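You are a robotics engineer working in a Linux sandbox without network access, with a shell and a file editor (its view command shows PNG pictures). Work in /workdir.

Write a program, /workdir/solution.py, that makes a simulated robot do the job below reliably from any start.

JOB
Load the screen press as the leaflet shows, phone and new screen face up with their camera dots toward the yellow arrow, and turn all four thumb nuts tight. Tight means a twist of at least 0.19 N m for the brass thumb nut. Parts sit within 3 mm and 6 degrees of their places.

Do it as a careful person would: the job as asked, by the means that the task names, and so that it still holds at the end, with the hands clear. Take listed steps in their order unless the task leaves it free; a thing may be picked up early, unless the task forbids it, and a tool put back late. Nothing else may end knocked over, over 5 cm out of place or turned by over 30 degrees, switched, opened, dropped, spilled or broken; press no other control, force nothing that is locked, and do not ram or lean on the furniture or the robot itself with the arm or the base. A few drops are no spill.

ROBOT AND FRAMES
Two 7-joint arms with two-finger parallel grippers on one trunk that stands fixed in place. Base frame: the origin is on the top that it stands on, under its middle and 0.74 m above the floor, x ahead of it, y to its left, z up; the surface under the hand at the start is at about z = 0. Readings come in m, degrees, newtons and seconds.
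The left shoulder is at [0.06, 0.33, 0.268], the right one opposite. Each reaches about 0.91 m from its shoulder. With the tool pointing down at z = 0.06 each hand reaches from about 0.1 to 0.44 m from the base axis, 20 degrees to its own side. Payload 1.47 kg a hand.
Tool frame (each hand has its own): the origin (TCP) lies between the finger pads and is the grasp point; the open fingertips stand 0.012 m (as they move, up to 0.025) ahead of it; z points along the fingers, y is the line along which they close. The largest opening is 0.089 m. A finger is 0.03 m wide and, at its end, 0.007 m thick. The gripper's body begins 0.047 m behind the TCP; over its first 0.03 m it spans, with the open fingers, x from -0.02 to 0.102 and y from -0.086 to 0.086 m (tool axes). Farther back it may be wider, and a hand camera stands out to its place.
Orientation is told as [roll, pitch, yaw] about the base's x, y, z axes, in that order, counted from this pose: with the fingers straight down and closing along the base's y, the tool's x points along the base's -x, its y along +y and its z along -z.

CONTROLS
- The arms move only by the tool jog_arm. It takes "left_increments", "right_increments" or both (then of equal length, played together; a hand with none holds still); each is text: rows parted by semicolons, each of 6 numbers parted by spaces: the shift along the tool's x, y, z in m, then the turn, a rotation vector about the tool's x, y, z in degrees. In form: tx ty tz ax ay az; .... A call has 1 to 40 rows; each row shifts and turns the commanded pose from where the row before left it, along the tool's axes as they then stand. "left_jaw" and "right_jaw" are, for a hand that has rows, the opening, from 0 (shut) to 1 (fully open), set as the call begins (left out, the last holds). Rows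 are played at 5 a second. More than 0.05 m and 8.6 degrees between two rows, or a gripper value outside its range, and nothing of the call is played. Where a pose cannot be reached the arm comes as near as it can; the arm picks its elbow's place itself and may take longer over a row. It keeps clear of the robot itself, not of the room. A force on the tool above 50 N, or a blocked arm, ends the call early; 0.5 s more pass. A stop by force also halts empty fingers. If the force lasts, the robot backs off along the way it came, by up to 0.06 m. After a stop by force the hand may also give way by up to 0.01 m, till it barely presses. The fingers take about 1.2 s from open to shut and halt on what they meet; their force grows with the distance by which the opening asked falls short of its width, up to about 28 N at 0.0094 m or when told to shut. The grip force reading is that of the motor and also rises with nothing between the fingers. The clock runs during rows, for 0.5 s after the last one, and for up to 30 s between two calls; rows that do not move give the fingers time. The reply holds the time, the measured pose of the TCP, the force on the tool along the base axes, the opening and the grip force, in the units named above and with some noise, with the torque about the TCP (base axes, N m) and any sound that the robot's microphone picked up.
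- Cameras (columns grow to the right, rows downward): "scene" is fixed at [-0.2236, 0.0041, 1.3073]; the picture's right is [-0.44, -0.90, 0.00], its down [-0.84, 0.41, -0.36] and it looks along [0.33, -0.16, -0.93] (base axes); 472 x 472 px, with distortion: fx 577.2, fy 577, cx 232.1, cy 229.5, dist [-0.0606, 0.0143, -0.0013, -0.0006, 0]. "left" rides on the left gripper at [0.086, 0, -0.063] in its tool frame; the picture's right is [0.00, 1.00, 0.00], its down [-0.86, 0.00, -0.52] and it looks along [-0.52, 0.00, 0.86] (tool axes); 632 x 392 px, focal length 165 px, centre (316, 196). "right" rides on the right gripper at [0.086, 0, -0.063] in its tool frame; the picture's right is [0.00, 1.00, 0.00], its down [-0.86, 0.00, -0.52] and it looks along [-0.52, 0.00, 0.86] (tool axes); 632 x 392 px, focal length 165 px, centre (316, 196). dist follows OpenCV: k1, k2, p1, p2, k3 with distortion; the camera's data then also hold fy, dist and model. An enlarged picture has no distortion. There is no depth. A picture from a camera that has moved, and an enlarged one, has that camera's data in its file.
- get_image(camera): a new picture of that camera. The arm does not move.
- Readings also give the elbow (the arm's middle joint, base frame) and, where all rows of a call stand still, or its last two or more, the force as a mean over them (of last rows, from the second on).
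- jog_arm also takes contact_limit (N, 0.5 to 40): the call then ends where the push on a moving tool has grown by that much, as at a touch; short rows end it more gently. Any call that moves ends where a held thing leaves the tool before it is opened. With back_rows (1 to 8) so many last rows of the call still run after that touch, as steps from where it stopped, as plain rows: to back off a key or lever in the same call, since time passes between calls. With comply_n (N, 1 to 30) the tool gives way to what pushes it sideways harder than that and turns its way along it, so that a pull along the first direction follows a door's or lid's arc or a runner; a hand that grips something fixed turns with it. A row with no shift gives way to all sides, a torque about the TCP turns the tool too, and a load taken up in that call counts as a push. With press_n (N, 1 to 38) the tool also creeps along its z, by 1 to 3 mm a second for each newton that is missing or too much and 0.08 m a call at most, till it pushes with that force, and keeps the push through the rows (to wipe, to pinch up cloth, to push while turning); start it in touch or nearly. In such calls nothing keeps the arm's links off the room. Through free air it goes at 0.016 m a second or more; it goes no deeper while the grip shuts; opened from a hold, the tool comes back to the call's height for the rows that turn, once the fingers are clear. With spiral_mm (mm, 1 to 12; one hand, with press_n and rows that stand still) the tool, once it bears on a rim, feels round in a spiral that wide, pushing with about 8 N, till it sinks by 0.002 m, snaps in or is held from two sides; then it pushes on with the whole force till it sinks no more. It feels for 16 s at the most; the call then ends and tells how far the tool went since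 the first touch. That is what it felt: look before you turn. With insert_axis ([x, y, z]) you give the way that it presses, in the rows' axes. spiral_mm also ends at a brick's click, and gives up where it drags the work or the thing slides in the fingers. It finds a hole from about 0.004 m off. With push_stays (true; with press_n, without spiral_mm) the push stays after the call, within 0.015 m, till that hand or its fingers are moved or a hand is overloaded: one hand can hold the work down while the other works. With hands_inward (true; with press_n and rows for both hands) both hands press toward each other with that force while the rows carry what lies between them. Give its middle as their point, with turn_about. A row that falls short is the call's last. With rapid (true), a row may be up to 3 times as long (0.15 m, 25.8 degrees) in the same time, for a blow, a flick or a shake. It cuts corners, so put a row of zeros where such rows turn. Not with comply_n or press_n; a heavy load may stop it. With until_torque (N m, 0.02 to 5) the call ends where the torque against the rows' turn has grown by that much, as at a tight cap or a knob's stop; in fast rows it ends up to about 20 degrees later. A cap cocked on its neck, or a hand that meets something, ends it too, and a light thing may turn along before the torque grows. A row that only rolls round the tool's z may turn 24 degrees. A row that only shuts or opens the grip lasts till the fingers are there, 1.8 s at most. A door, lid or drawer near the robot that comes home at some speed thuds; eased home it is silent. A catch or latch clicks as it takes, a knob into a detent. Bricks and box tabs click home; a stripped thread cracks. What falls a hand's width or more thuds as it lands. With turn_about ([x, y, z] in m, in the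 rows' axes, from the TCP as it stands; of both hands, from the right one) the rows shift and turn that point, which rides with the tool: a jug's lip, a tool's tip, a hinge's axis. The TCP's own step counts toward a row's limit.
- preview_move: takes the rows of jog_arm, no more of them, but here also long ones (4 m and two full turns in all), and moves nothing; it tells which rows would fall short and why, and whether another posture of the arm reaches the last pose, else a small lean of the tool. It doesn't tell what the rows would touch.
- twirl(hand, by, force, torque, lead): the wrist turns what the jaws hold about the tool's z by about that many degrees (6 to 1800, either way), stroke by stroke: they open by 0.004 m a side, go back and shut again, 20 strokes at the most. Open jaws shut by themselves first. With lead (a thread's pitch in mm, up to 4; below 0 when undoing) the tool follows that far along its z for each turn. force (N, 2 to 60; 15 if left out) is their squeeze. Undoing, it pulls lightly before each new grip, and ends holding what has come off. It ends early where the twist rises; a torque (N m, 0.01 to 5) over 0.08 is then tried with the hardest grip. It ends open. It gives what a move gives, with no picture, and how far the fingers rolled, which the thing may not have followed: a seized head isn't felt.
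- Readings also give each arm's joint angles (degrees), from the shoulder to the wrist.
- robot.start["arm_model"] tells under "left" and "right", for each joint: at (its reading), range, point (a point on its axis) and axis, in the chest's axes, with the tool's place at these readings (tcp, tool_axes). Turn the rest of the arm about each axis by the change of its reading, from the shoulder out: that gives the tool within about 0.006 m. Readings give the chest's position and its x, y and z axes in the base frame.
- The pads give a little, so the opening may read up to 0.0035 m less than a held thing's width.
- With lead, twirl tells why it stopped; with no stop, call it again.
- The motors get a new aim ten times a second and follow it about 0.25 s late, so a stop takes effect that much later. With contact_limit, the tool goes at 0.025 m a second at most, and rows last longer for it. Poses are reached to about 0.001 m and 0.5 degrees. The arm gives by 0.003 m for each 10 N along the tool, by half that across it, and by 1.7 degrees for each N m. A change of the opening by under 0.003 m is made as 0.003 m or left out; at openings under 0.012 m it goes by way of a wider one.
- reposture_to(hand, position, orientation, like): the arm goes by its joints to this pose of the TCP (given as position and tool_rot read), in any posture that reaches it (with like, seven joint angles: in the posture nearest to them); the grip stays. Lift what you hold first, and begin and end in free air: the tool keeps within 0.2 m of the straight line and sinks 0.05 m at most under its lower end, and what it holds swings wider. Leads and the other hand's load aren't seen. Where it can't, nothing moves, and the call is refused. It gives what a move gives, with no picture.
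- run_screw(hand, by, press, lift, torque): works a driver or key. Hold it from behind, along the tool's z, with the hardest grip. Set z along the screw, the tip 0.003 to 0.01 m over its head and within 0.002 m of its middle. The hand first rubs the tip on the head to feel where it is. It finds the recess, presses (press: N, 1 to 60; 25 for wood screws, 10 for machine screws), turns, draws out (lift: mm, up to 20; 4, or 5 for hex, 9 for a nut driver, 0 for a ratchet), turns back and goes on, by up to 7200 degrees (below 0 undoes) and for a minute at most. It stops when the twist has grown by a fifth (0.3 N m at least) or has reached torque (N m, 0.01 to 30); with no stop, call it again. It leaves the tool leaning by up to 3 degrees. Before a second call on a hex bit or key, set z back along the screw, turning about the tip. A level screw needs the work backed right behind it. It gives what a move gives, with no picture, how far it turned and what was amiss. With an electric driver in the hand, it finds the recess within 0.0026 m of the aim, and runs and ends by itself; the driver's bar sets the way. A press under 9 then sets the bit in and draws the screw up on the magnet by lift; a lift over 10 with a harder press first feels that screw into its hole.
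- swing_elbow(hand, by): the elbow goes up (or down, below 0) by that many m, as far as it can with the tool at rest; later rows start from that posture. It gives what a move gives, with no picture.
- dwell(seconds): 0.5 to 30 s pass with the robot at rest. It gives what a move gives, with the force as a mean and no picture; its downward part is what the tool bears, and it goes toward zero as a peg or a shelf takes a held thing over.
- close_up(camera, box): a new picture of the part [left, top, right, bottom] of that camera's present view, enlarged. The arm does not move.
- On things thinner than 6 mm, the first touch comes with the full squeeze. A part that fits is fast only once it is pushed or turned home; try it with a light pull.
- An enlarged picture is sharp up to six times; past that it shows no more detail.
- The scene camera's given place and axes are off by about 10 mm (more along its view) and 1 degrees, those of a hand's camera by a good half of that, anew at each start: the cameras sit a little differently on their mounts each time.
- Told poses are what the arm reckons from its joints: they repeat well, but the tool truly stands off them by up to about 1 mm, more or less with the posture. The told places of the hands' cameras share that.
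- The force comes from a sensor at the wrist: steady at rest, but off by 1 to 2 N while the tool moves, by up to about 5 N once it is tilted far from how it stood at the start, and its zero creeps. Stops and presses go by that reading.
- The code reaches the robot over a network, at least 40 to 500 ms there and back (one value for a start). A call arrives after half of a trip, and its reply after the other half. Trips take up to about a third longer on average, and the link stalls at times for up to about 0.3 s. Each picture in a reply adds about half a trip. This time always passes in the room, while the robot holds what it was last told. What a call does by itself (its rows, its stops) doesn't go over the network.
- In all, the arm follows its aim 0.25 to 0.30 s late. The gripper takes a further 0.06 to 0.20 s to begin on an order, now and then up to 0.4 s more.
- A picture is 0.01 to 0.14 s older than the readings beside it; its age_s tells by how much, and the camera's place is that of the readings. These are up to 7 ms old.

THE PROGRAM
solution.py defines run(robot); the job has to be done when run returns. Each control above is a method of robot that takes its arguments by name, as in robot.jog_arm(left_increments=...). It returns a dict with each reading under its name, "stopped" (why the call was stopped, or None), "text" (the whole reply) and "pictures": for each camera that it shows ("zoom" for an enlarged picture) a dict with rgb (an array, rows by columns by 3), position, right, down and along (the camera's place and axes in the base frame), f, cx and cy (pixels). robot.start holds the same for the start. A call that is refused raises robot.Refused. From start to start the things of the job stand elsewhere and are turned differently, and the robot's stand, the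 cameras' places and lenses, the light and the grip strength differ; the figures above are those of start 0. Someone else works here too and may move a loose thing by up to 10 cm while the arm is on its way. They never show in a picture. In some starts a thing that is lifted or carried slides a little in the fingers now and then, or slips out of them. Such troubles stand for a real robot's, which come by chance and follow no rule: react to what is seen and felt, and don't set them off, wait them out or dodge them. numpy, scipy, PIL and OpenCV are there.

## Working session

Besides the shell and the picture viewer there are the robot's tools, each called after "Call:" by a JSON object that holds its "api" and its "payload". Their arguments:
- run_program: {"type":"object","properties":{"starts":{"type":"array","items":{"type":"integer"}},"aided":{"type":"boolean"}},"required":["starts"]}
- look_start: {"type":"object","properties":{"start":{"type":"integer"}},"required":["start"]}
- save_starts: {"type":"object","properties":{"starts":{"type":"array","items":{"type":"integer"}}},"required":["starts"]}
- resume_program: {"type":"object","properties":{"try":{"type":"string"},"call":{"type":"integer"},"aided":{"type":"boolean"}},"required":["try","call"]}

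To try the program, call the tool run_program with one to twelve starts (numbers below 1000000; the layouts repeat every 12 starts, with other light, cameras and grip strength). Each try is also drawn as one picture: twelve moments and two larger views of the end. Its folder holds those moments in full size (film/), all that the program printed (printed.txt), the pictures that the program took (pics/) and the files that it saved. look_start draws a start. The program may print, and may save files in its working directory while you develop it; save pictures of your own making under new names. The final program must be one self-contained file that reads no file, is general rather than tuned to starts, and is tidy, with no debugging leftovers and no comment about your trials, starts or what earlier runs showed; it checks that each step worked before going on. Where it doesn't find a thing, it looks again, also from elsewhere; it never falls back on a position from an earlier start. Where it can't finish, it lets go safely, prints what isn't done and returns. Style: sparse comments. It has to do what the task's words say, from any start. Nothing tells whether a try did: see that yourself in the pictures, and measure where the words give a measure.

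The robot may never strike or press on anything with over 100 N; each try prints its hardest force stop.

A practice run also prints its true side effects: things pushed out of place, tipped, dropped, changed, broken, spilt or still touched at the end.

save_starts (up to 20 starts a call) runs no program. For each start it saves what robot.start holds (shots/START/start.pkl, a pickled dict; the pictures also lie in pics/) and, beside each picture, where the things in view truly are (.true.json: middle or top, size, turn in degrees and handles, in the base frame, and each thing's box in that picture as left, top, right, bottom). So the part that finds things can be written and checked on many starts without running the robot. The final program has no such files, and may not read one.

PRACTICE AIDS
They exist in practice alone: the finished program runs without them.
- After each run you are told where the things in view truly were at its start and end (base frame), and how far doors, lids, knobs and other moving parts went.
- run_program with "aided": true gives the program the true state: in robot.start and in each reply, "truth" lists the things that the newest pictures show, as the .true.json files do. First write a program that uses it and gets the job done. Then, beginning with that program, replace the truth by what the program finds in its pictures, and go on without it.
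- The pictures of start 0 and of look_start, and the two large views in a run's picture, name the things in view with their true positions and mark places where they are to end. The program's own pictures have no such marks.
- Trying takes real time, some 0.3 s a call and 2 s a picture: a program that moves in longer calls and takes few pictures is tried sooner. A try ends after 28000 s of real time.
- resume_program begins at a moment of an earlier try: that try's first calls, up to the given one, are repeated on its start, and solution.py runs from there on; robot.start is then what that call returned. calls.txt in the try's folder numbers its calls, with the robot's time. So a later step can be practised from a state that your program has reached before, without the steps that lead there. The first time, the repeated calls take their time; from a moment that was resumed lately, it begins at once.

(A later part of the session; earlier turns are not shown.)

```bash
cd /workdir; cat src/b_camera.py src/c_parts.py
```

```text
# ---------------------------------------------------------------- cameras

def picture_axes(picture):
    return Rotation.from_matrix(np.array([picture['right'], picture['down'], picture['along']], float).T).as_matrix()


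class Eye:
    """A hand's camera, with the correction (shift and turn) of its told place and of its colours."""

    def __init__(self, arm):
        picture = arm.robot.start['pictures'][arm.name]
        self.arm = arm
        self.size = np.array(picture['rgb'].shape[1::-1])
        self.f, self.centre = picture['f'], np.array([picture['cx'], picture['cy']])
        self.place = (picture['position'] - arm.p) @ arm.R
        self.axes = arm.R.T @ picture_axes(picture)
        self.offset = np.zeros(6)
        self.gains = np.ones(3, np.float32)

    def look(self, at=None, zoom=1.6):
        """An enlarged picture round a point, or of what lies under the camera."""
        arm, half = self.arm, self.size / zoom / 2
        middle = self.centre * [1, 0]
        if at is not None:
            d = ((at - arm.p) @ arm.R - self.place) @ self.axes - self.offset[:3]
            middle = self.centre + self.f * d[:2] / max(d[2], .01)
        middle = np.clip(middle, half, self.size - half)
        reply = arm.robot.close_up(camera=arm.name, box=np.r_[middle - half, middle + half].round(2).tolist())
        self.truth = reply.get('truth')  #DEV
        return View(reply['pictures']['zoom'], self)


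def balance(eye, views):
    """Set the camera's colours so that the bench is grey."""
    rgb = np.concatenate([view.rgb[::4, ::4].reshape(-1, 3) for view in views]) + 1.
    rgb = rgb[(rgb.min(1) > 35) & (rgb.max(1) < 230)]
    eye.gains = np.median(rgb.mean(1, keepdims=True) / rgb, 0).astype(np.float32)
    for view in views:
        view.__dict__.pop('tones', None)


class View:
    """A picture and the camera that took it."""

    def __init__(self, picture, eye):
        self.eye = eye
        self.rgb = picture['rgb']
        self.f, self.centre = picture['f'], np.array([picture['cx'], picture['cy']]) - .5
        self.told = np.array(picture['position'], float), picture_axes(picture)
        R = self.told[1] @ eye.axes.T
        self.tool, self.opening = Pose(self.told[0] - R @ eye.place, R), eye.arm.opening
        self.correct()
        keep(self)  #DEV

    def correct(self):
        (p, R), offset = self.told, self.eye.offset
        self.p, self.R = p + R @ offset[:3], R @ Rotation.from_rotvec(offset[3:]).as_matrix()
        return self

    def tones(self):
        """Lightness, red against green and yellow against blue, as logarithms, which shadows change little."""
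        logs = np.log(cv2.GaussianBlur(self.rgb * self.eye.gains, (0, 0), .7) + 8)
        return logs @ np.array([[1 / 3, 1, .5], [1 / 3, -1, .5], [1 / 3, 0, -1]], np.float32)

    def pixel(self, P):
        d = (P - self.p) @ self.R
        return self.centre + self.f * d[..., :2] / np.maximum(d[..., 2:], 1e-3)

    def point(self, uv, z):
        """Where the ray through a pixel meets the height z."""
        ray = np.concatenate([uv - self.centre, np.full_like(uv[..., :1], self.f)], -1) @ self.R.T
        return self.p + ray * (z - self.p[2]) / np.minimum(ray[..., 2:], -1e-3)

    def grain(self, P):
        """The size of a pixel at a point."""
        return (P - self.p) @ self.R[:, 2] / self.f

    def sees(self, P):
        """Whether points are in the picture and not behind the gripper."""
        uv = self.pixel(P)
        seen = ((uv > 2) & (uv < np.array(self.rgb.shape[1::-1]) - 3)).all(-1)
        (p, R), opening = self.tool, self.opening
        camera, d = (self.p - p) @ R, (P - self.p) @ R
        for x in (.016, 0, -.016):
            share = (x - camera[0]) / np.minimum(d[..., 0], -1e-6)
            y, z = np.abs(camera[1] + share * d[..., 1]) - opening / 2, camera[2] + share * d[..., 2] - tip_depth(opening)
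            seen &= ~((share < 1) & (z < .001) & ((y > .0005) & (y < .009 - .5 * z) | (z < -.055)))
        return seen

    def sample(self, uv):
        grid = uv.reshape(len(uv), -1, 2).astype(np.float32)
        return cv2.remap(self.tones, grid, None, cv2.INTER_LINEAR, borderMode=cv2.BORDER_REPLICATE).reshape(*uv.shape[:-1], 3)


# ---------------------------------------------------------------- shapes and their outlines

def circle(radius, z=0., count=24):
    return np.array([radius * level(360 * k / count) + z * UP for k in range(count)])


def solid(*profile):
    return np.concatenate([circle(radius, z) for radius, z in profile])


def slab(length, width, corner, *heights):
    rim = [corner * level(a) + np.sign(level(quarter + 45)) * [length / 2 - corner, width / 2 - corner, 0]
           for quarter in range(0, 360, 90) for a in range(quarter, quarter + 91, 30)]
    return np.concatenate([rim + z * UP for z in heights])


class Kind:
    """A sort of part. Its hull is round its middle, with z up; `hue` is its angle in the plane of the tones."""

    def __init__(self, name, count, hull, hue=None, rest=0., label=None):
        self.name, self.count, self.hull, self.hue, self.rest, self.label = name, count, hull, hue, rest, label
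        self.length, self.width, self.height = np.ptp(hull, axis=0)
        self.round, self.rests = self.length < 1.1 * self.width, (rest,) if rest else (0, TRAY)
        self.tint = None if hue is None else np.r_[0, level(hue)[:2]]
        ends = hull[hull[:, 1] > self.width / 2 - 1e-6]
        line = np.linspace(ends.min(0), ends.max(0), 25)
        self.flanks = np.array([line * UP if self.round else line * [1, s, 0] + self.height / 2 * UP for s in (1, -1)])


def sheet(name, height, hue=None, label=None):
    return Kind(name, 1, slab(.124, .058, .008, -height / 2, height / 2), hue, RISER, label)


RED, ORANGE, YELLOW = 35, 60, 84
LIGHT = np.array([1., 0, 0])
TRAY, RISER, BED = .005, .013, .016
CAMERA_DOT = circle(.0046) + [.0517, 0, 0]
PEG = Kind('red peg', 4, solid((.003, -.0155), (.004, -.0145), (.004, .0105), (.0022, .0155)), RED)
SLEEVE = Kind('white sleeve', 4, solid((.007, -.0125), (.007, .0125)))
NUT = Kind('thumb nut', 4, solid((.006, -.0065), (.0132, -.0025), (.0132, .0065)), 77)
TOKEN = Kind('job token', 1, solid((.013, -.0025), (.013, .0025)), ORANGE, RISER)
BAR = Kind('cross bar', 2, slab(.118, .018, .003, -.004, .004), -178, RISER)
MAT = sheet('bed mat', .003, -127)
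PHONE = sheet('phone', .008, label=(-.049, 0, ORANGE))
SCREEN = sheet('new screen', .002, label=(.054, -.019, RED))
PAD = sheet('cushion pad', .004, YELLOW)
PLATE = sheet('pressure plate', .008)
RING = Kind('ring', 4, circle(.0062), RED)
RIB = Kind('rib', 2, slab(.04, .008, .001, TRAY - RISER, 0))
BOARD = Kind('tray', 1, slab(.124, .054, .004, -TRAY, 0))
SHEETS, GREY_SHEETS = (MAT, PHONE, SCREEN, PAD, PLATE), (PHONE, SCREEN, PLATE)
KINDS = *SHEETS, BAR, PEG, SLEEVE, NUT, TOKEN


class Part:
    """A part at a pose."""

    def __init__(self, kind, p, R=np.eye(3)):
        self.kind, self.p, self.R = kind, np.array(p, float), R
        self.match, self.tries = 0., 0

    def at(self, P):
        return self.p + np.asarray(P) @ self.R.T

    def within(self, frame):
        """This part, given in the frame of another part or of a tool, in the base frame."""
        return Part(self.kind, frame.p + frame.R @ self.p, frame.R @ self.R)

    def seen_from(self, frame):
        return Part(self.kind, (self.p - frame.p) @ frame.R, frame.R.T @ self.R)

    @property
    def upright(self):
        return self.R[2, 2] > .7

    @property
    def tilted(self):
        return self.R[2, 2] < .9992

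    @property
    def toppled(self):
        return self.kind.round and not self.upright

    @property
    def astray(self):
        """Whether it lies otherwise than parts are laid out."""
        return self.tilted or min(abs(self.foot - rest) for rest in self.kind.rests) > .0022

    @property
    def foot(self):
        return self.at(self.kind.hull)[:, 2].min()

    @property
    def top(self):
        return self.at(self.kind.hull)[:, 2].max()

    def edges(self):
        """Convex sets of points whose outline shows, each with the tones that fall across it (None for any)."""
        kind, top = self.kind, math.copysign(self.kind.height / 2, self.R[2, 2])
        if kind is SLEEVE and abs(self.R[2, 2]) > .5:
            return [(kind.hull, None), (circle(.007, top), None), (circle(.0035, top), None)]
        if kind is NUT and abs(self.R[2, 2]) > .7:
            return [(kind.hull, kind.tint), (circle(.003, top), -LIGHT)]
        rim = kind.hull[kind.hull[:, 2] > 0] if kind in (PHONE, PLATE, BAR) else kind.hull
        return [(rim, kind.tint)] + [(CAMERA_DOT + kind.height / 2 * UP, LIGHT)] * bool(kind.label)

    def distance(self, P):
        kind = self.kind
        d = (P - self.p) @ self.R - (kind.hull[:, 2].max() - kind.height / 2) * UP
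        if kind.round:
            return post_distance(np.abs(d), np.zeros(2), kind.width / 2, kind.height / 2)
        return box_distance(d, 0, np.array([kind.length, kind.width, kind.height]) / 2)

    def covers(self, other):
        """Whether the two would take the same place on the bench."""
        return any((a.distance(b.at(np.r_[b.kind.hull * .7, np.zeros((1, 3))]) * [1, 1, 0] + a.p * UP) < 1e-6).any()
                   for a, b in ((self, other), (other, self)))


def is_near(part, target):
    """Whether a part sits well within the bounds of its place."""
    turned = min(angle_of(part.R @ turn(UP, a) @ target.R.T) for a in (0, 180 * (not part.kind.label)))
    return np.linalg.norm(part.p - target.p) < .0025 and (part.upright if part.kind.round else turned < 3.5)


def outline(view, P, count):
    """Points spread along the outline of a convex body, and its outward directions in the picture."""
    order = cv2.convexHull(view.pixel(P).astype(np.float32), returnPoints=False)[:, 0]
    P = P[np.r_[order, order[0]]]
    sides = np.diff(view.pixel(P), axis=0) + 1e-9
    run = np.r_[0, np.cumsum(np.linalg.norm(sides, axis=1))]
    at = (np.arange(count) + .5) / count * run[-1]
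    points = np.stack([np.interp(at, run, column) for column in P.T], 1)
    outward = unit(sides[np.searchsorted(run, at) - 1][:, ::-1] * [1, -1])
    seen = view.sees(points)
    return points[seen], outward[seen]


def seek_edges(view, points, swell, outward, tint, reach):
    """How far along each direction the clearest edge lies, in pixels, and the height of its step."""
    grain = np.median(view.grain(points))
    blur, reach = max(1., .0002 / grain), max(2., reach / grain)
    t = np.arange(-int(2 * reach + 6 * blur), int(2 * reach + 6 * blur) + 1) / 2
    tones = view.sample(view.pixel(points)[:, None] + (t[:, None] + swell) * outward[:, None])
    steps = -gaussian_filter1d(tones, 2 * blur, axis=1, order=1) * 7 * blur
    steps = np.linalg.norm(steps, axis=2) if tint is None else steps @ tint
    peaks = np.zeros_like(steps)
    peaks[:, 1:-1] = (steps[:, 1:-1] > steps[:, :-2]) & (steps[:, 1:-1] >= steps[:, 2:])
    merit = peaks * np.clip(steps, 0, .8) * np.clip(1.3 - (t / reach) ** 2, 0, None)
    k, row = merit[:, 1:-1].argmax(1) + 1, np.arange(len(points))
    a, b, c = steps[row, k - 1], steps[row, k], steps[row, k + 1]
    return t[k] + np.clip((a - c) / np.minimum(a - 2 * b + c, -1e-9), -1, 1) / 4, b * (merit[row, k] > 0)


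STANDING = (.01, .01, .003, 0, 0, .2)


def fit(part, views, reach=.004, freedom=STANDING, axes=np.eye(3)):
    """The part moved onto its edges. `freedom` tells how far it may shift along and turn about `axes`."""
    loops = list(itertools.product(views, part.edges()))
    scales = np.r_[freedom, np.full(len(loops), .25)]
    x, fitted = np.zeros(len(scales)), Part(part.kind, part.p, part.R)
    for share in (1, .7, .4, .25, .25):
        rows = []
        for k, (view, (points, tint)) in enumerate(loops):
            points, outward = outline(view, fitted.at(points), 48)
            if len(points) < 6:
                continue
            swell = x[6 + k] * scales[6 + k]
            miss, step = seek_edges(view, points, swell, outward, tint, reach * share)
            ways = [np.broadcast_to(a, points.shape) for a in axes.T] + [np.cross(a, points - fitted.p) for a in axes.T]
            slopes = ((view.pixel(points + 1e-5 * np.array(ways)) - view.pixel(points)) * outward).sum(2).T * 1e5
            slack = np.maximum(.8, .0003 / view.grain(points))
            rows.append(np.c_[miss / slack, step, np.c_[slopes, np.eye(len(loops))[[k] * len(points)]] / slack[:, None]])
        if not rows:
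            return fitted
        rows = np.concatenate(rows)
        miss, step, J, change = rows[:, 0], rows[:, 1], rows[:, 2:] * scales, np.zeros(len(x))
        for width in (8, 4, 2, 1.5, 1.5):
            weight = np.clip(step / .3, 0, 1) / (1 + ((miss - J @ change) / width) ** 2) ** 2
            change = np.linalg.solve(J.T * weight @ J + np.eye(len(x)), J.T * weight @ miss - x)
        x += change
        fitted.p = part.p + axes @ (x * scales)[:3]
        fitted.R = Rotation.from_rotvec(axes @ (x * scales)[3:6]).as_matrix() @ part.R
    support = np.clip(step / .2 - .25, 0, 1) * np.exp(-((miss - J @ change) / 1.5) ** 2)
    fitted.match = support.sum() / max(len(support), .75 * 48 * len(loops))
    return fitted


def has_hue(tones, hue, least=.55, spread=.16):
    along, across = np.moveaxis(tones[..., 1:] @ turn(UP, hue)[:2, :2], -1, 0)
    return (along > least) & (np.abs(across) < spread * along + .02)


def blobs(view, hue, z, least=.55):
    """Middle, length, width and heading of the patches of a hue, taken to lie at the height z."""
    mask = has_hue(view.tones, hue, least).astype(np.uint8)
    for contour in cv2.findContours(mask, cv2.RETR_EXTERNAL, cv2.CHAIN_APPROX_NONE)[0]:
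        if len(contour) > 7:
            P = view.point(contour[:, 0].astype(float), z)
            middle, sides, angle = cv2.minAreaRect(P[:, :2].astype(np.float32) * 1000)
            yield np.r_[np.array(middle) / 1000, z], max(sides) / 1000, min(sides) / 1000, angle + 90 * (sides[1] > sides[0])


# ---------------------------------------------------------------- the press

HOLES = np.array([[-.0665, -.018, 0], [-.026, -.0335, 0], [.026, .0335, 0], [.0665, .018, 0]])
STUDS = np.array([[-.045, -.049, 0], [.045, -.049, 0], [-.045, .049, 0], [.045, .049, 0]])
STUD_TOP = .0625
PIN = np.array([-.08, .042, 0])
ARROW = np.array([.079, -.01, 0])
PRESS = Kind('press', 1, slab(.19, .13, .008, -BED, 0))
STUD = Kind('stud', 4, solid((.003, BED - STUD_TOP), (.003, STUD_TOP - BED)))


def find_press(view):
    """The press, told by its four red rings and its yellow arrow, with the rings found; or None."""
    rings = np.array([p for p, length, _, _ in blobs(view, RED, BED, .22) if .008 < length < .022])
    best = None
    for a, b in itertools.permutations(rings, 2):
        scale = np.linalg.norm(a - b) / np.linalg.norm(HOLES[0] - HOLES[3])
        if abs(scale - 1) < .25:
            press = Part(PRESS, (a + b) / 2, turn(UP, heading(a - b) - heading(HOLES[0])))
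            misses = np.linalg.norm(press.at(scale * HOLES)[:, None] - rings, axis=2)
            arrow = has_hue(view.sample(view.pixel(press.at(scale * ARROW + circle(.003, count=8)))), YELLOW - 3, .3)
            press.match = np.exp(-(misses.min(1) / .005) ** 2).mean()
            if arrow.mean() > .5 and press.match > (.7 if best is None else best[0].match):
                best = press, rings[misses.argmin(1)]
    return best


def find_ring(view, p):
    return fit(Part(RING, p), [view], .0012, (.003, .003, 0, 0, 0, 0))


def calibrate(eye, views):
    """Correct the camera from views of the press; returns the press as this arm's joints tell its place."""
    found = [(view, *press) for view, press in zip(views, map(find_press, views)) if press]
    if len(found) < 3:
        raise Trouble('the %s camera does not make out the press' % eye.arm.name)
    sightings = [(view, hole, view.pixel(ring)) for view, _, rings in found for hole, ring in zip(HOLES, rings)]
    guess = found[0][1]

    def placed(x):
        eye.offset = x[:6]
        for view in views:
            view.correct()
        return Part(PRESS, guess.p + [x[6], x[7], 0], Rotation.from_rotvec(x[8:]).as_matrix() @ guess.R)

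    def misses(x):
        press = placed(x)
        return np.concatenate([(view.pixel(press.at(hole)) - uv) / .4 for view, hole, uv in sightings]
                              + [x[:3] / .015, x[3:6] / .02, x[8:10] / .003])

    x = least_squares(misses, np.r_[eye.offset, np.zeros(5)], x_scale=.001, loss='soft_l1').x
    rings = [(view, hole, find_ring(view, placed(x).at(hole))) for view in views for hole in HOLES]
    sightings = [(view, hole, view.pixel(ring.p)) for view, hole, ring in rings if ring.match > .6]
    if len(sightings) < 12:
        raise Trouble('the views of the press disagree')
    x = least_squares(misses, x, x_scale=.001, loss='soft_l1').x
    press = placed(x)
    log('calibrated', eye.arm.name, len(sightings), (x[:3] * 1e3).round(1), np.degrees(x[3:6]).round(2), press.p, round(heading(press.R[:, 0]), 2), np.degrees(x[8:10]).round(2), 'rms', (misses(x)[:-8].std() * .4).round(2))  #DEV
    calibrate.res = [(hole, view.point(uv, press.at(hole)[2]) - press.at(hole)) for view, hole, uv in sightings]  #DEV
    return Part(PRESS, press.p, turn(UP, heading(press.R[:, 0])))


class Marks:
    """The lettering and the arrow on the press, by which it can be found when its holes are covered."""
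    BOXES = np.array([[[-.092, -.058], [-.077, .02]], [[.069, -.028], [.094, .008]]])
    CELL = .0004

    def __init__(self, press, views):
        self.patches = []
        for box in self.BOXES:
            seen = np.array([self.flat(view, press, box, 0, 1) for view in views])
            seen -= seen.mean((1, 2), keepdims=True)
            self.patches.append(np.median(seen / (seen.std((1, 2), keepdims=True) + .01), 0))

    def flat(self, view, press, box, reach, step):
        x, y = (low + self.CELL * step * np.arange(-reach, (high - low) / self.CELL / step + reach - .001) for low, high in box.T)
        P = press.at(np.dstack([*np.meshgrid(x, y, indexing='ij'), np.zeros((len(x), len(y)))]))
        return cv2.GaussianBlur(view.sample(view.pixel(P))[..., 0], (0, 0), 1.2 / step ** .5)

    def scores(self, view, press, mark, reach, step=1):
        """How well a mark fits, for shifts of the press by up to `reach` cells each way."""
        light = self.flat(view, press, self.BOXES[mark], reach, step)
        light += np.random.default_rng(0).normal(0, .02, light.shape)
        return cv2.matchTemplate(light, self.patches[mark][::step, ::step].copy(), cv2.TM_CCOEFF_NORMED)

    def middle(self, press, mark):
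        return press.at(np.r_[self.BOXES[mark].mean(0), 0])

    def confirm(self, view, press, mark):
        scores = self.scores(view, press, mark, 12)
        log('   mark', mark, (np.array(np.unravel_index(scores.argmax(), scores.shape)) - 12) * .4, scores.max().round(2))  #DEV
        return scores[8:-8, 8:-8].max() > max(.58, scores.max() - .01)

    def locate(self, views, press):
        """The press, sought round a guess; its match is that of the less clear mark."""
        for reach, step, angles in (110, 3, np.arange(-90, 90, 2)), (8, 1, np.arange(-2.4, 2.5, .2)):
            found = []
            for angle in angles:
                turned = Part(PRESS, press.p, press.R @ turn(UP, angle))
                both = np.array([np.max([self.scores(view, turned, mark, reach, step) for view in views], 0) for mark in (0, 1)])
                k = np.unravel_index(both.sum(0).argmax(), both.shape[1:])
                turned.p, turned.match = turned.at(np.r_[np.array(k) - reach, 0] * step * self.CELL), both[:, k[0], k[1]].min()
                found.append((both[:, k[0], k[1]].sum(), turned))
            press = max(found, key=lambda pair: pair[0])[1]
        return press
```

```bash
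cd /workdir; cat src/d_find.py
```

```text
# ---------------------------------------------------------------- finding things

class Plan:
    """A picture laid flat at the height z, in which the outlines of flat shapes are sought."""

    def __init__(self, view, z, cell, reach=.33):
        x, y = (np.arange(c - reach, c + reach, cell) for c in view.p[:2])
        self.P = np.dstack([*np.meshgrid(x, y, indexing='ij'), np.full((len(x), len(y)), z)])
        self.cell, self.seen = cell, view.sees(self.P)
        tones = cv2.GaussianBlur(view.sample(view.pixel(self.P)), (0, 0), .6)
        self.slopes = [g * self.seen[..., None] * 3 for g in np.gradient(tones, axis=(0, 1))]

    def edge(self, outward, signed):
        """How clear an edge across this direction is; a signed one has to be lighter inside."""
        (x, y), (a, b) = self.slopes, outward[:2].astype(np.float32)
        if signed:
            return np.clip((-(x[..., 0] * a + y[..., 0] * b) - .5 * np.abs(x[..., 0] * b - y[..., 0] * a)) / .4, -1, 1)
        along, across = (np.sqrt(np.einsum('ijk,ijk->ij', g, g)) for g in (x * a + y * b, x * b - y * a))
        return np.clip((along - across) / .2, 0, 1)

    def score(self, sides, signed):
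        """For each place, the mean clearness along sides given as (points, outward direction)."""
        total = np.zeros(self.seen.shape, np.float32)
        for points, outward in sides:
            edge = self.edge(outward, signed)
            for i, j in np.rint(points[:, :2] / self.cell).astype(int):
                total += np.roll(edge, (-i, -j), (0, 1))
        return total / sum(len(points) for points, _ in sides)

    def peaks(self, score, least, apart):
        tops = (score >= cv2.dilate(score, np.ones((int(apart / self.cell) * 2 + 1,) * 2))) & (score > least) & self.seen
        return sorted(zip(*np.nonzero(tops)), key=lambda k: -score[k])

    def rectangles(self, length, width, signed, step, least):
        """Middle and heading of each likely rectangle."""
        scores = []
        for angle in range(0, 180, step):
            along, across = level(angle), level(angle + 90)
            spread = np.linspace(-.38, .38, 9)[:, None]
            sides = [(s * width / 2 * across + spread * length * along, s * across) for s in (-1, 1)]
            sides += [(s * length / 2 * along + spread[::2] * width * across, s * along) for s in (-1, 1)]
            scores.append(self.score(sides if signed else [(np.r_[a[0], b[0]], a[1]) for a, b in (sides[:2], sides[2:])], signed))
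        return [(self.P[k], step * np.argmax([score[k] for score in scores]))
                for k in self.peaks(np.max(scores, 0), least, width / 8)[:24]]

    def washers(self, outer, inner):
        ways = circle(1, count=12)
        sides = [(np.array([outer * way, -inner * way]), way) for way in ways]
        return [self.P[k] for k in self.peaks(self.score(sides, True), .4, outer)[:12]]


def standing(kind, p, angle=0):
    return Part(kind, np.r_[p[:2], kind.rest + kind.height / 2], turn(UP, angle))


def face(view, part):
    """Tones from all over a part."""
    kind = part.kind
    P = part.at(np.concatenate([kind.hull[::3] * share for share in (.3, .55, .8)]))
    return view.sample(view.pixel(P[view.sees(P)])) if view.sees(P).any() else np.zeros((1, 3))


def shows_label(view, part):
    x, y, hue = part.kind.label
    P = part.at(np.r_[circle(.002), circle(.004)] + [x, y, part.kind.height / 2])
    return has_hue(view.sample(view.pixel(P)), hue, .25).mean() > .35


def looks_right(view, part):
    """Whether the colours inside a part's outline are those of its kind."""
    kind, tones = part.kind, face(view, part)
    if kind.hue is not None:
        return has_hue(tones, kind.hue, .55 if kind is NUT else .45).mean() > .5
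    if (np.linalg.norm(tones[:, 1:], axis=1) < .27).mean() < .7:
        return False
    if kind is PLATE:
        return not any(shows_label(view, Part(other, part.p, part.R @ turn(UP, a))) for other in (PHONE, SCREEN) for a in (0, 180))
    return kind is SLEEVE or shows_label(view, part)


def is_shown(target, views):
    """Whether the views show a part at a pose."""
    seen = fit(target, views, .004, (.003, .003, .0005 if len(views) == 1 else .0025, 0, 0, .05))
    log('  check', target.kind.name, ((seen.p - target.p) * 1e3).round(1), round(angle_of(seen.R @ target.R.T), 1), round(seen.match, 2), looks_right(views[-1], seen))  #DEV
    return (seen.match > (.5 if target.kind is SLEEVE else .3) and is_near(seen, target)
            and any(looks_right(view, seen) for view in views))


def peg_shows(peg, views):
    """Whether the tip of a peg stands out of its hole."""
    tip = peg.at(np.outer(np.linspace(.009, .0135, 4), UP))
    log('  peg', [(round(heading(view.p - peg.p)), has_hue(view.sample(view.pixel(tip)), RED, .45).sum()) for view in views])  #DEV
    return any(has_hue(view.sample(view.pixel(tip)), RED, .45).all() for view in views
               if np.linalg.norm((view.p - peg.p)[:2]) > .4 * (view.p - peg.p)[2])


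def guesses(view, kinds):
    """Rough poses of parts that stand as they are laid out."""
    for kind in kinds:
        if kind.hue is not None:
            for p, length, width, angle in blobs(view, kind.hue, kind.rest + kind.height / 2):
                if .5 * kind.length < length < 1.4 * kind.length + 1.5 * kind.height and width > .35 * kind.width:
                    yield standing(kind, p, angle)
    if SLEEVE in kinds:
        yield from (standing(SLEEVE, p) for p in Plan(view, SLEEVE.height, .0012).washers(.007, .0035))
    yield from sheet_guesses(view, [kind for kind in kinds if kind in GREY_SHEETS], .018, .5)


def sheet_guesses(view, kinds, z, least):
    for p, angle in Plan(view, z, .002).rectangles(.124, .058, False, 3, least) if kinds else ():
        yield from (standing(kind, p, angle + a) for kind in kinds for a in (0, 180) if kind.label or not a)


def resting(part, view, foot):
    """A part moved along the line of sight till its foot is at some height."""
    return Part(part.kind, view.point(view.pixel(part.p), part.p[2] + foot - part.foot), part.R)


def best_of(parts):
    return max(parts, key=lambda part: part.match)


def refine(part, views, reach):
    """The part fitted to several views at once, on whichever support suits them best."""
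    return best_of(fit(resting(part, views[0], foot), views, reach, (.004, .004, .0005, 0, 0, .1)) for foot in part.kind.rests)


def in_sight(view, part, room, known):
    ray = view.point(view.pixel(part.p) + np.zeros((16, 1)), np.linspace(part.p[2], CLUTTER, 16)[:, None])
    return (view.sees(part.at(part.kind.hull[::5])).mean() > .7 and room.shows(view.p, part.p)
            and trunk_distance(part.p * [1, 1, 0]) > .004
            and all(other.distance(ray).min() > 0 for other in known))


def recognise(views, room, kinds, known):
    """The parts of these kinds that the views show as they are laid out, beside the known ones."""
    rough = []
    for view in views:
        for guess in guesses(view, kinds):
            if in_sight(view, guess, room, known) and (guess.kind.hue is not None or looks_right(view, guess)):
                part = fit(guess, [view], .004, (.006, .006, .002, 0, 0, .2))
                if part.match > .5 and looks_right(view, part):
                    rough.append((part, view))
    fine = []
    for part, view in sorted(rough, key=lambda pair: -pair[0].match):
        if not any(other.kind is part.kind and np.linalg.norm(other.p - part.p) < .003 for other in fine):
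            others = [v for v in views if v is not view and in_sight(v, part, room, known)]
            others.sort(key=lambda v: np.linalg.norm(v.p - part.p))
            fine.append(best_of([refine(part, [view, other], .004) for other in others[:2]] or [refine(part, [view], .003)]))
    chosen = []
    for part in sorted(fine, key=lambda p: p.kind.round + .3 * (p.kind is PLATE) - p.match):
        spare = part.kind.round or sum(other.kind is part.kind for other in chosen) < part.kind.count
        if spare and part.match > .5 and not any(part.covers(other) for other in chosen + known):
            chosen.append(part)
    return chosen


def fallen_sheets(views, kind, near, reach):
    """Poses of a sheet that has no colour to be told by, at any height and somewhat tilted."""
    rough = []
    for view, z in itertools.product(views, (.006, .02, .04)):
        for guess in sheet_guesses(view, [kind], z, .4):
            guess.p[2] = z - kind.height / 2
            if np.abs(guess.p - near)[:2].max() < reach and looks_right(view, guess):
                rough.append((fit(guess, [view], .008, (.008, .008, .008, .15, .15, .1)), view))
    spots = []
    for part, view in sorted(rough, key=lambda pair: -pair[0].match):
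        if part.match > .45 and looks_right(view, part) and sum(np.linalg.norm((part.p - p)[:2]) < .015 for p in spots) < 2:
            spots.append(part.p)
            part = best_of(fit(resting(part, view, foot), views, .008, (.008, .008, .008, .15, .15, .1))
                           for foot in (part.foot, *np.arange(0, .05, .008)))
            part = fit(part, views, .003, (.004, .004, .004, .15, .15, .1))
            flat = fit(Part(kind, part.p, turn(UP, heading(part.R[:, 0]))), views, .003, (.004, .004, .004, 0, 0, .1))
            if looks_right(view, part) and part.foot > -.004:
                yield part if part.tilted and part.match > flat.match + .02 else flat


class Silhouettes:
    """A search for parts of one kind in any pose, by how well their outlines enclose their colour in several views."""
    WAYS = circle(1, count=12)[:, :2].astype(np.float32)

    def __init__(self, views, kind):
        self.views, self.kind, self.random = views, kind, np.random.default_rng()
        self.hull = kind.hull[::2] if kind.round else kind.hull[np.arange(32) % 4 % 3 == 0][8 * (kind is BAR):]
        self.masks = [self.mask(view) for view in views]
        self.leaning = np.array([1, 1, 0] if kind is not BAR else [0, 1, 0])

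    def mask(self, view):
        """For each pixel 1 where it has the part's colour, -1 where it has not, and 0 where that cannot be told."""
        light = view.tones[..., 0]
        if self.kind is SLEEVE:
            size = int(.03 / view.grain(view.point(view.centre, 0))) * 2 + 1
            ground = cv2.medianBlur((light * 40).astype(np.uint8), min(size, 201)) / 40
            mask = np.clip((light - ground - .2) / .1, -1, 1 - 2 * (np.linalg.norm(view.tones[..., 1:], axis=2) > .25))
        else:
            spread = .16 if self.kind in (NUT, TOKEN, PAD) else .3
            mask = np.where(has_hue(view.tones, self.kind.hue, .45, spread), 1, -1 * (view.rgb.min(2) < 240))
        return (mask * view.sees(view.point(np.dstack(np.indices(light.shape)[::-1]) + 0., .01))).astype(np.float32)

    def scores(self, P, R, margin):
        total, corners = np.zeros(len(P)), P[:, None] + self.hull @ R.transpose(0, 2, 1)
        for view, mask in zip(self.views, self.masks):
            uv = view.pixel(corners).astype(np.float32)
            uv = np.take_along_axis(uv, (uv @ self.WAYS.T).argmax(1)[..., None], 1)
            sides = np.roll(uv, -1, 1) - uv
            lengths = np.linalg.norm(sides, axis=2) + 1e-6
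            outward = (sides[..., ::-1] * [1, -1] * (margin / view.grain(P)[:, None] / lengths)[..., None]).astype(np.float32)
            inside, outside = (sum(cv2.remap(mask, uv + t * sides + s * outward, None, cv2.INTER_LINEAR)
                                   for t in (.12, .37, .63, .88)) / 4 for s in (-1, 1))
            total += ((.65 * inside - .35 * outside) * lengths).sum(1) / lengths.sum(1)
        return total / len(self.views) + 50 * np.minimum(corners[..., 2].min(1) + .002, 0)

    def seeds(self, near, reach):
        """Random places round a point that have the part's colour in two views."""
        P = self.random.uniform([-reach, -reach, .002], [reach, reach, .062], (800, 1000, 3)) + near * [1, 1, 0]
        votes = sum(cv2.remap(cv2.blur(mask, (5, 5)), view.pixel(P).astype(np.float32), None, cv2.INTER_NEAREST) > 0
                    for view, mask in zip(self.views, self.masks))
        P = self.random.permutation(np.repeat(P[votes >= (2 if len(self.views) > 2 else 1)], 8, 0))
        return P[:9000 if self.kind.round else 30000]

    def climb(self, P, R, tilting):
        """The best pose near some seeds, by ever finer random steps."""
        size, random = self.kind.width ** .5 * .03, self.random
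        for step in .7 ** np.arange(8):
            chosen, steps = np.arange(300) % len(P), random.uniform(0, step, (300, 1)) * (np.arange(300)[:, None] >= len(P))
            spins = random.normal(0, .3, (300, 3)) * steps
            P = P[chosen] + random.normal(0, size, (300, 3)) * [1, 1, 2] * steps
            R = (Rotation.from_rotvec(spins * UP).as_matrix() @ R[chosen]
                 @ Rotation.from_rotvec(spins * self.leaning * tilting).as_matrix())
            best = np.argsort(-self.scores(P, R, .0008 + size * step / 2))[:10]
            P, R = P[best], R[best]
        flipped = R[0, 2, 2] < 0 and self.kind not in (PEG, NUT)
        return Part(self.kind, P[0], R[0] @ turn([1, 0, 0], 180 * flipped))

    def settle(self, part, tilting):
        """A pose fitted to the edges. Plain attitudes and the usual supports are given the benefit of the doubt."""
        axes = turn(UP, heading(part.R[:, 0]))
        part = fit(part, self.views, .003, (.003, .003, .005, *self.leaning[:2] * .15 * tilting, .1), axes)
        foot = min((0, TRAY, RISER, BED), key=lambda z: abs(z - part.foot))
        supported = abs(foot - part.foot) < .002 and not tilting
        if supported:
            part = fit(Part(part.kind, part.p + (foot - part.foot) * UP, part.R), self.views, .002, (.002, .002, 0, 0, 0, .05))
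        doubt = .04 * tilting + .03 * (not supported) + .12 * (part.kind is PEG and part.R[2, 2] < -.7)
        part.match = .6 * part.match + .4 * self.scores(part.p[None], part.R[None], .001)[0] - doubt
        return part

    def parts(self, near, reach):
        """The best pose at each likely spot."""
        kind, P, random = self.kind, self.seeds(near, reach), self.random
        if not len(P):
            return
        plain = (0, 90, 180) if kind in (PEG, NUT) else (0, 90) if kind.round else (0,)
        tilts = [np.zeros((len(P), 2)) + [tilt, 0] for tilt in plain]
        tilts.append(random.uniform(0, [180, 0], (len(P), 2)) if kind.round
                     else random.normal(0, [12, 35] if kind is not BAR else [20, 0], (len(P), 2)))
        R = [Rotation.from_euler('ZYX', np.c_[random.uniform(0, 360, len(P)), some], degrees=True).as_matrix() for some in tilts]
        scores = np.array([self.scores(P, some, .0008 + kind.width ** .5 * .015) for some in R]) + .3
        for _ in range(10):
            if scores.max() < .45:
                return
            close = np.linalg.norm(P - P[scores.max(0).argmax()], axis=1) < max(.013, kind.length / 4)
            part = best_of(self.settle(self.climb(P[k], R[n][k], n == len(plain)), n == len(plain))
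                           for n, k in enumerate(np.argsort(-scores * close)[:, :10]))
            scores[:, close | (part.distance(P) < .003)] = 0
            yield part


def find_fallen(views, kind, near, reach):
    """Poses of parts of one kind round a point, however they lie; the clearest first."""
    found = fallen_sheets(views, kind, near, reach) if kind in GREY_SHEETS else Silhouettes(views, kind).parts(near, reach)
    return sorted(found, key=lambda part: -part.match)


def find_leaflet(views):
    """The middle of the leaflet's foot, and the heading that faces it; or None."""
    half, found = Room.LEAFLET_WIDTH / 2, []
    rise = Room.LEAFLET_HEIGHT / 2 / math.sin(math.radians(Room.LEAFLET_SLOPE))
    card = Kind('leaflet', 1, slab(2 * rise, 2 * half, .001, 0))
    card.tint = LIGHT
    for view in views:
        plan = Plan(view, 0, .003, .55)
        for angle in range(-16, 17, 2):
            ahead, side = level(angle), level(angle + 90)
            score = plan.score([(np.linspace(-half, half, 60)[:, None] * side, -ahead)], True)
            R = turn(UP, angle) @ turn([0, 1, 0], -Room.LEAFLET_SLOPE)
            found += [(score[k], Part(card, plan.P[k] + rise * R[:, 0], R)) for k in plan.peaks(score, .55, .03)[:1]]
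    found = [fit(part, views, .015, (.02, .02, 0, 0, 0, .05)) for _, part in sorted(found, key=lambda f: -f[0])[:4]]
    best = max(found, key=lambda part: part.match, default=None)
    log('leaflet', best and (best.at([-rise, 0, 0]), heading(best.R[:, 0]), best.match))  #DEV
    find_leaflet.best = best  #DEV
    if best and best.match > .25:
        return best.at([-rise, 0, 0]), heading(best.R[:, 0]), half
```

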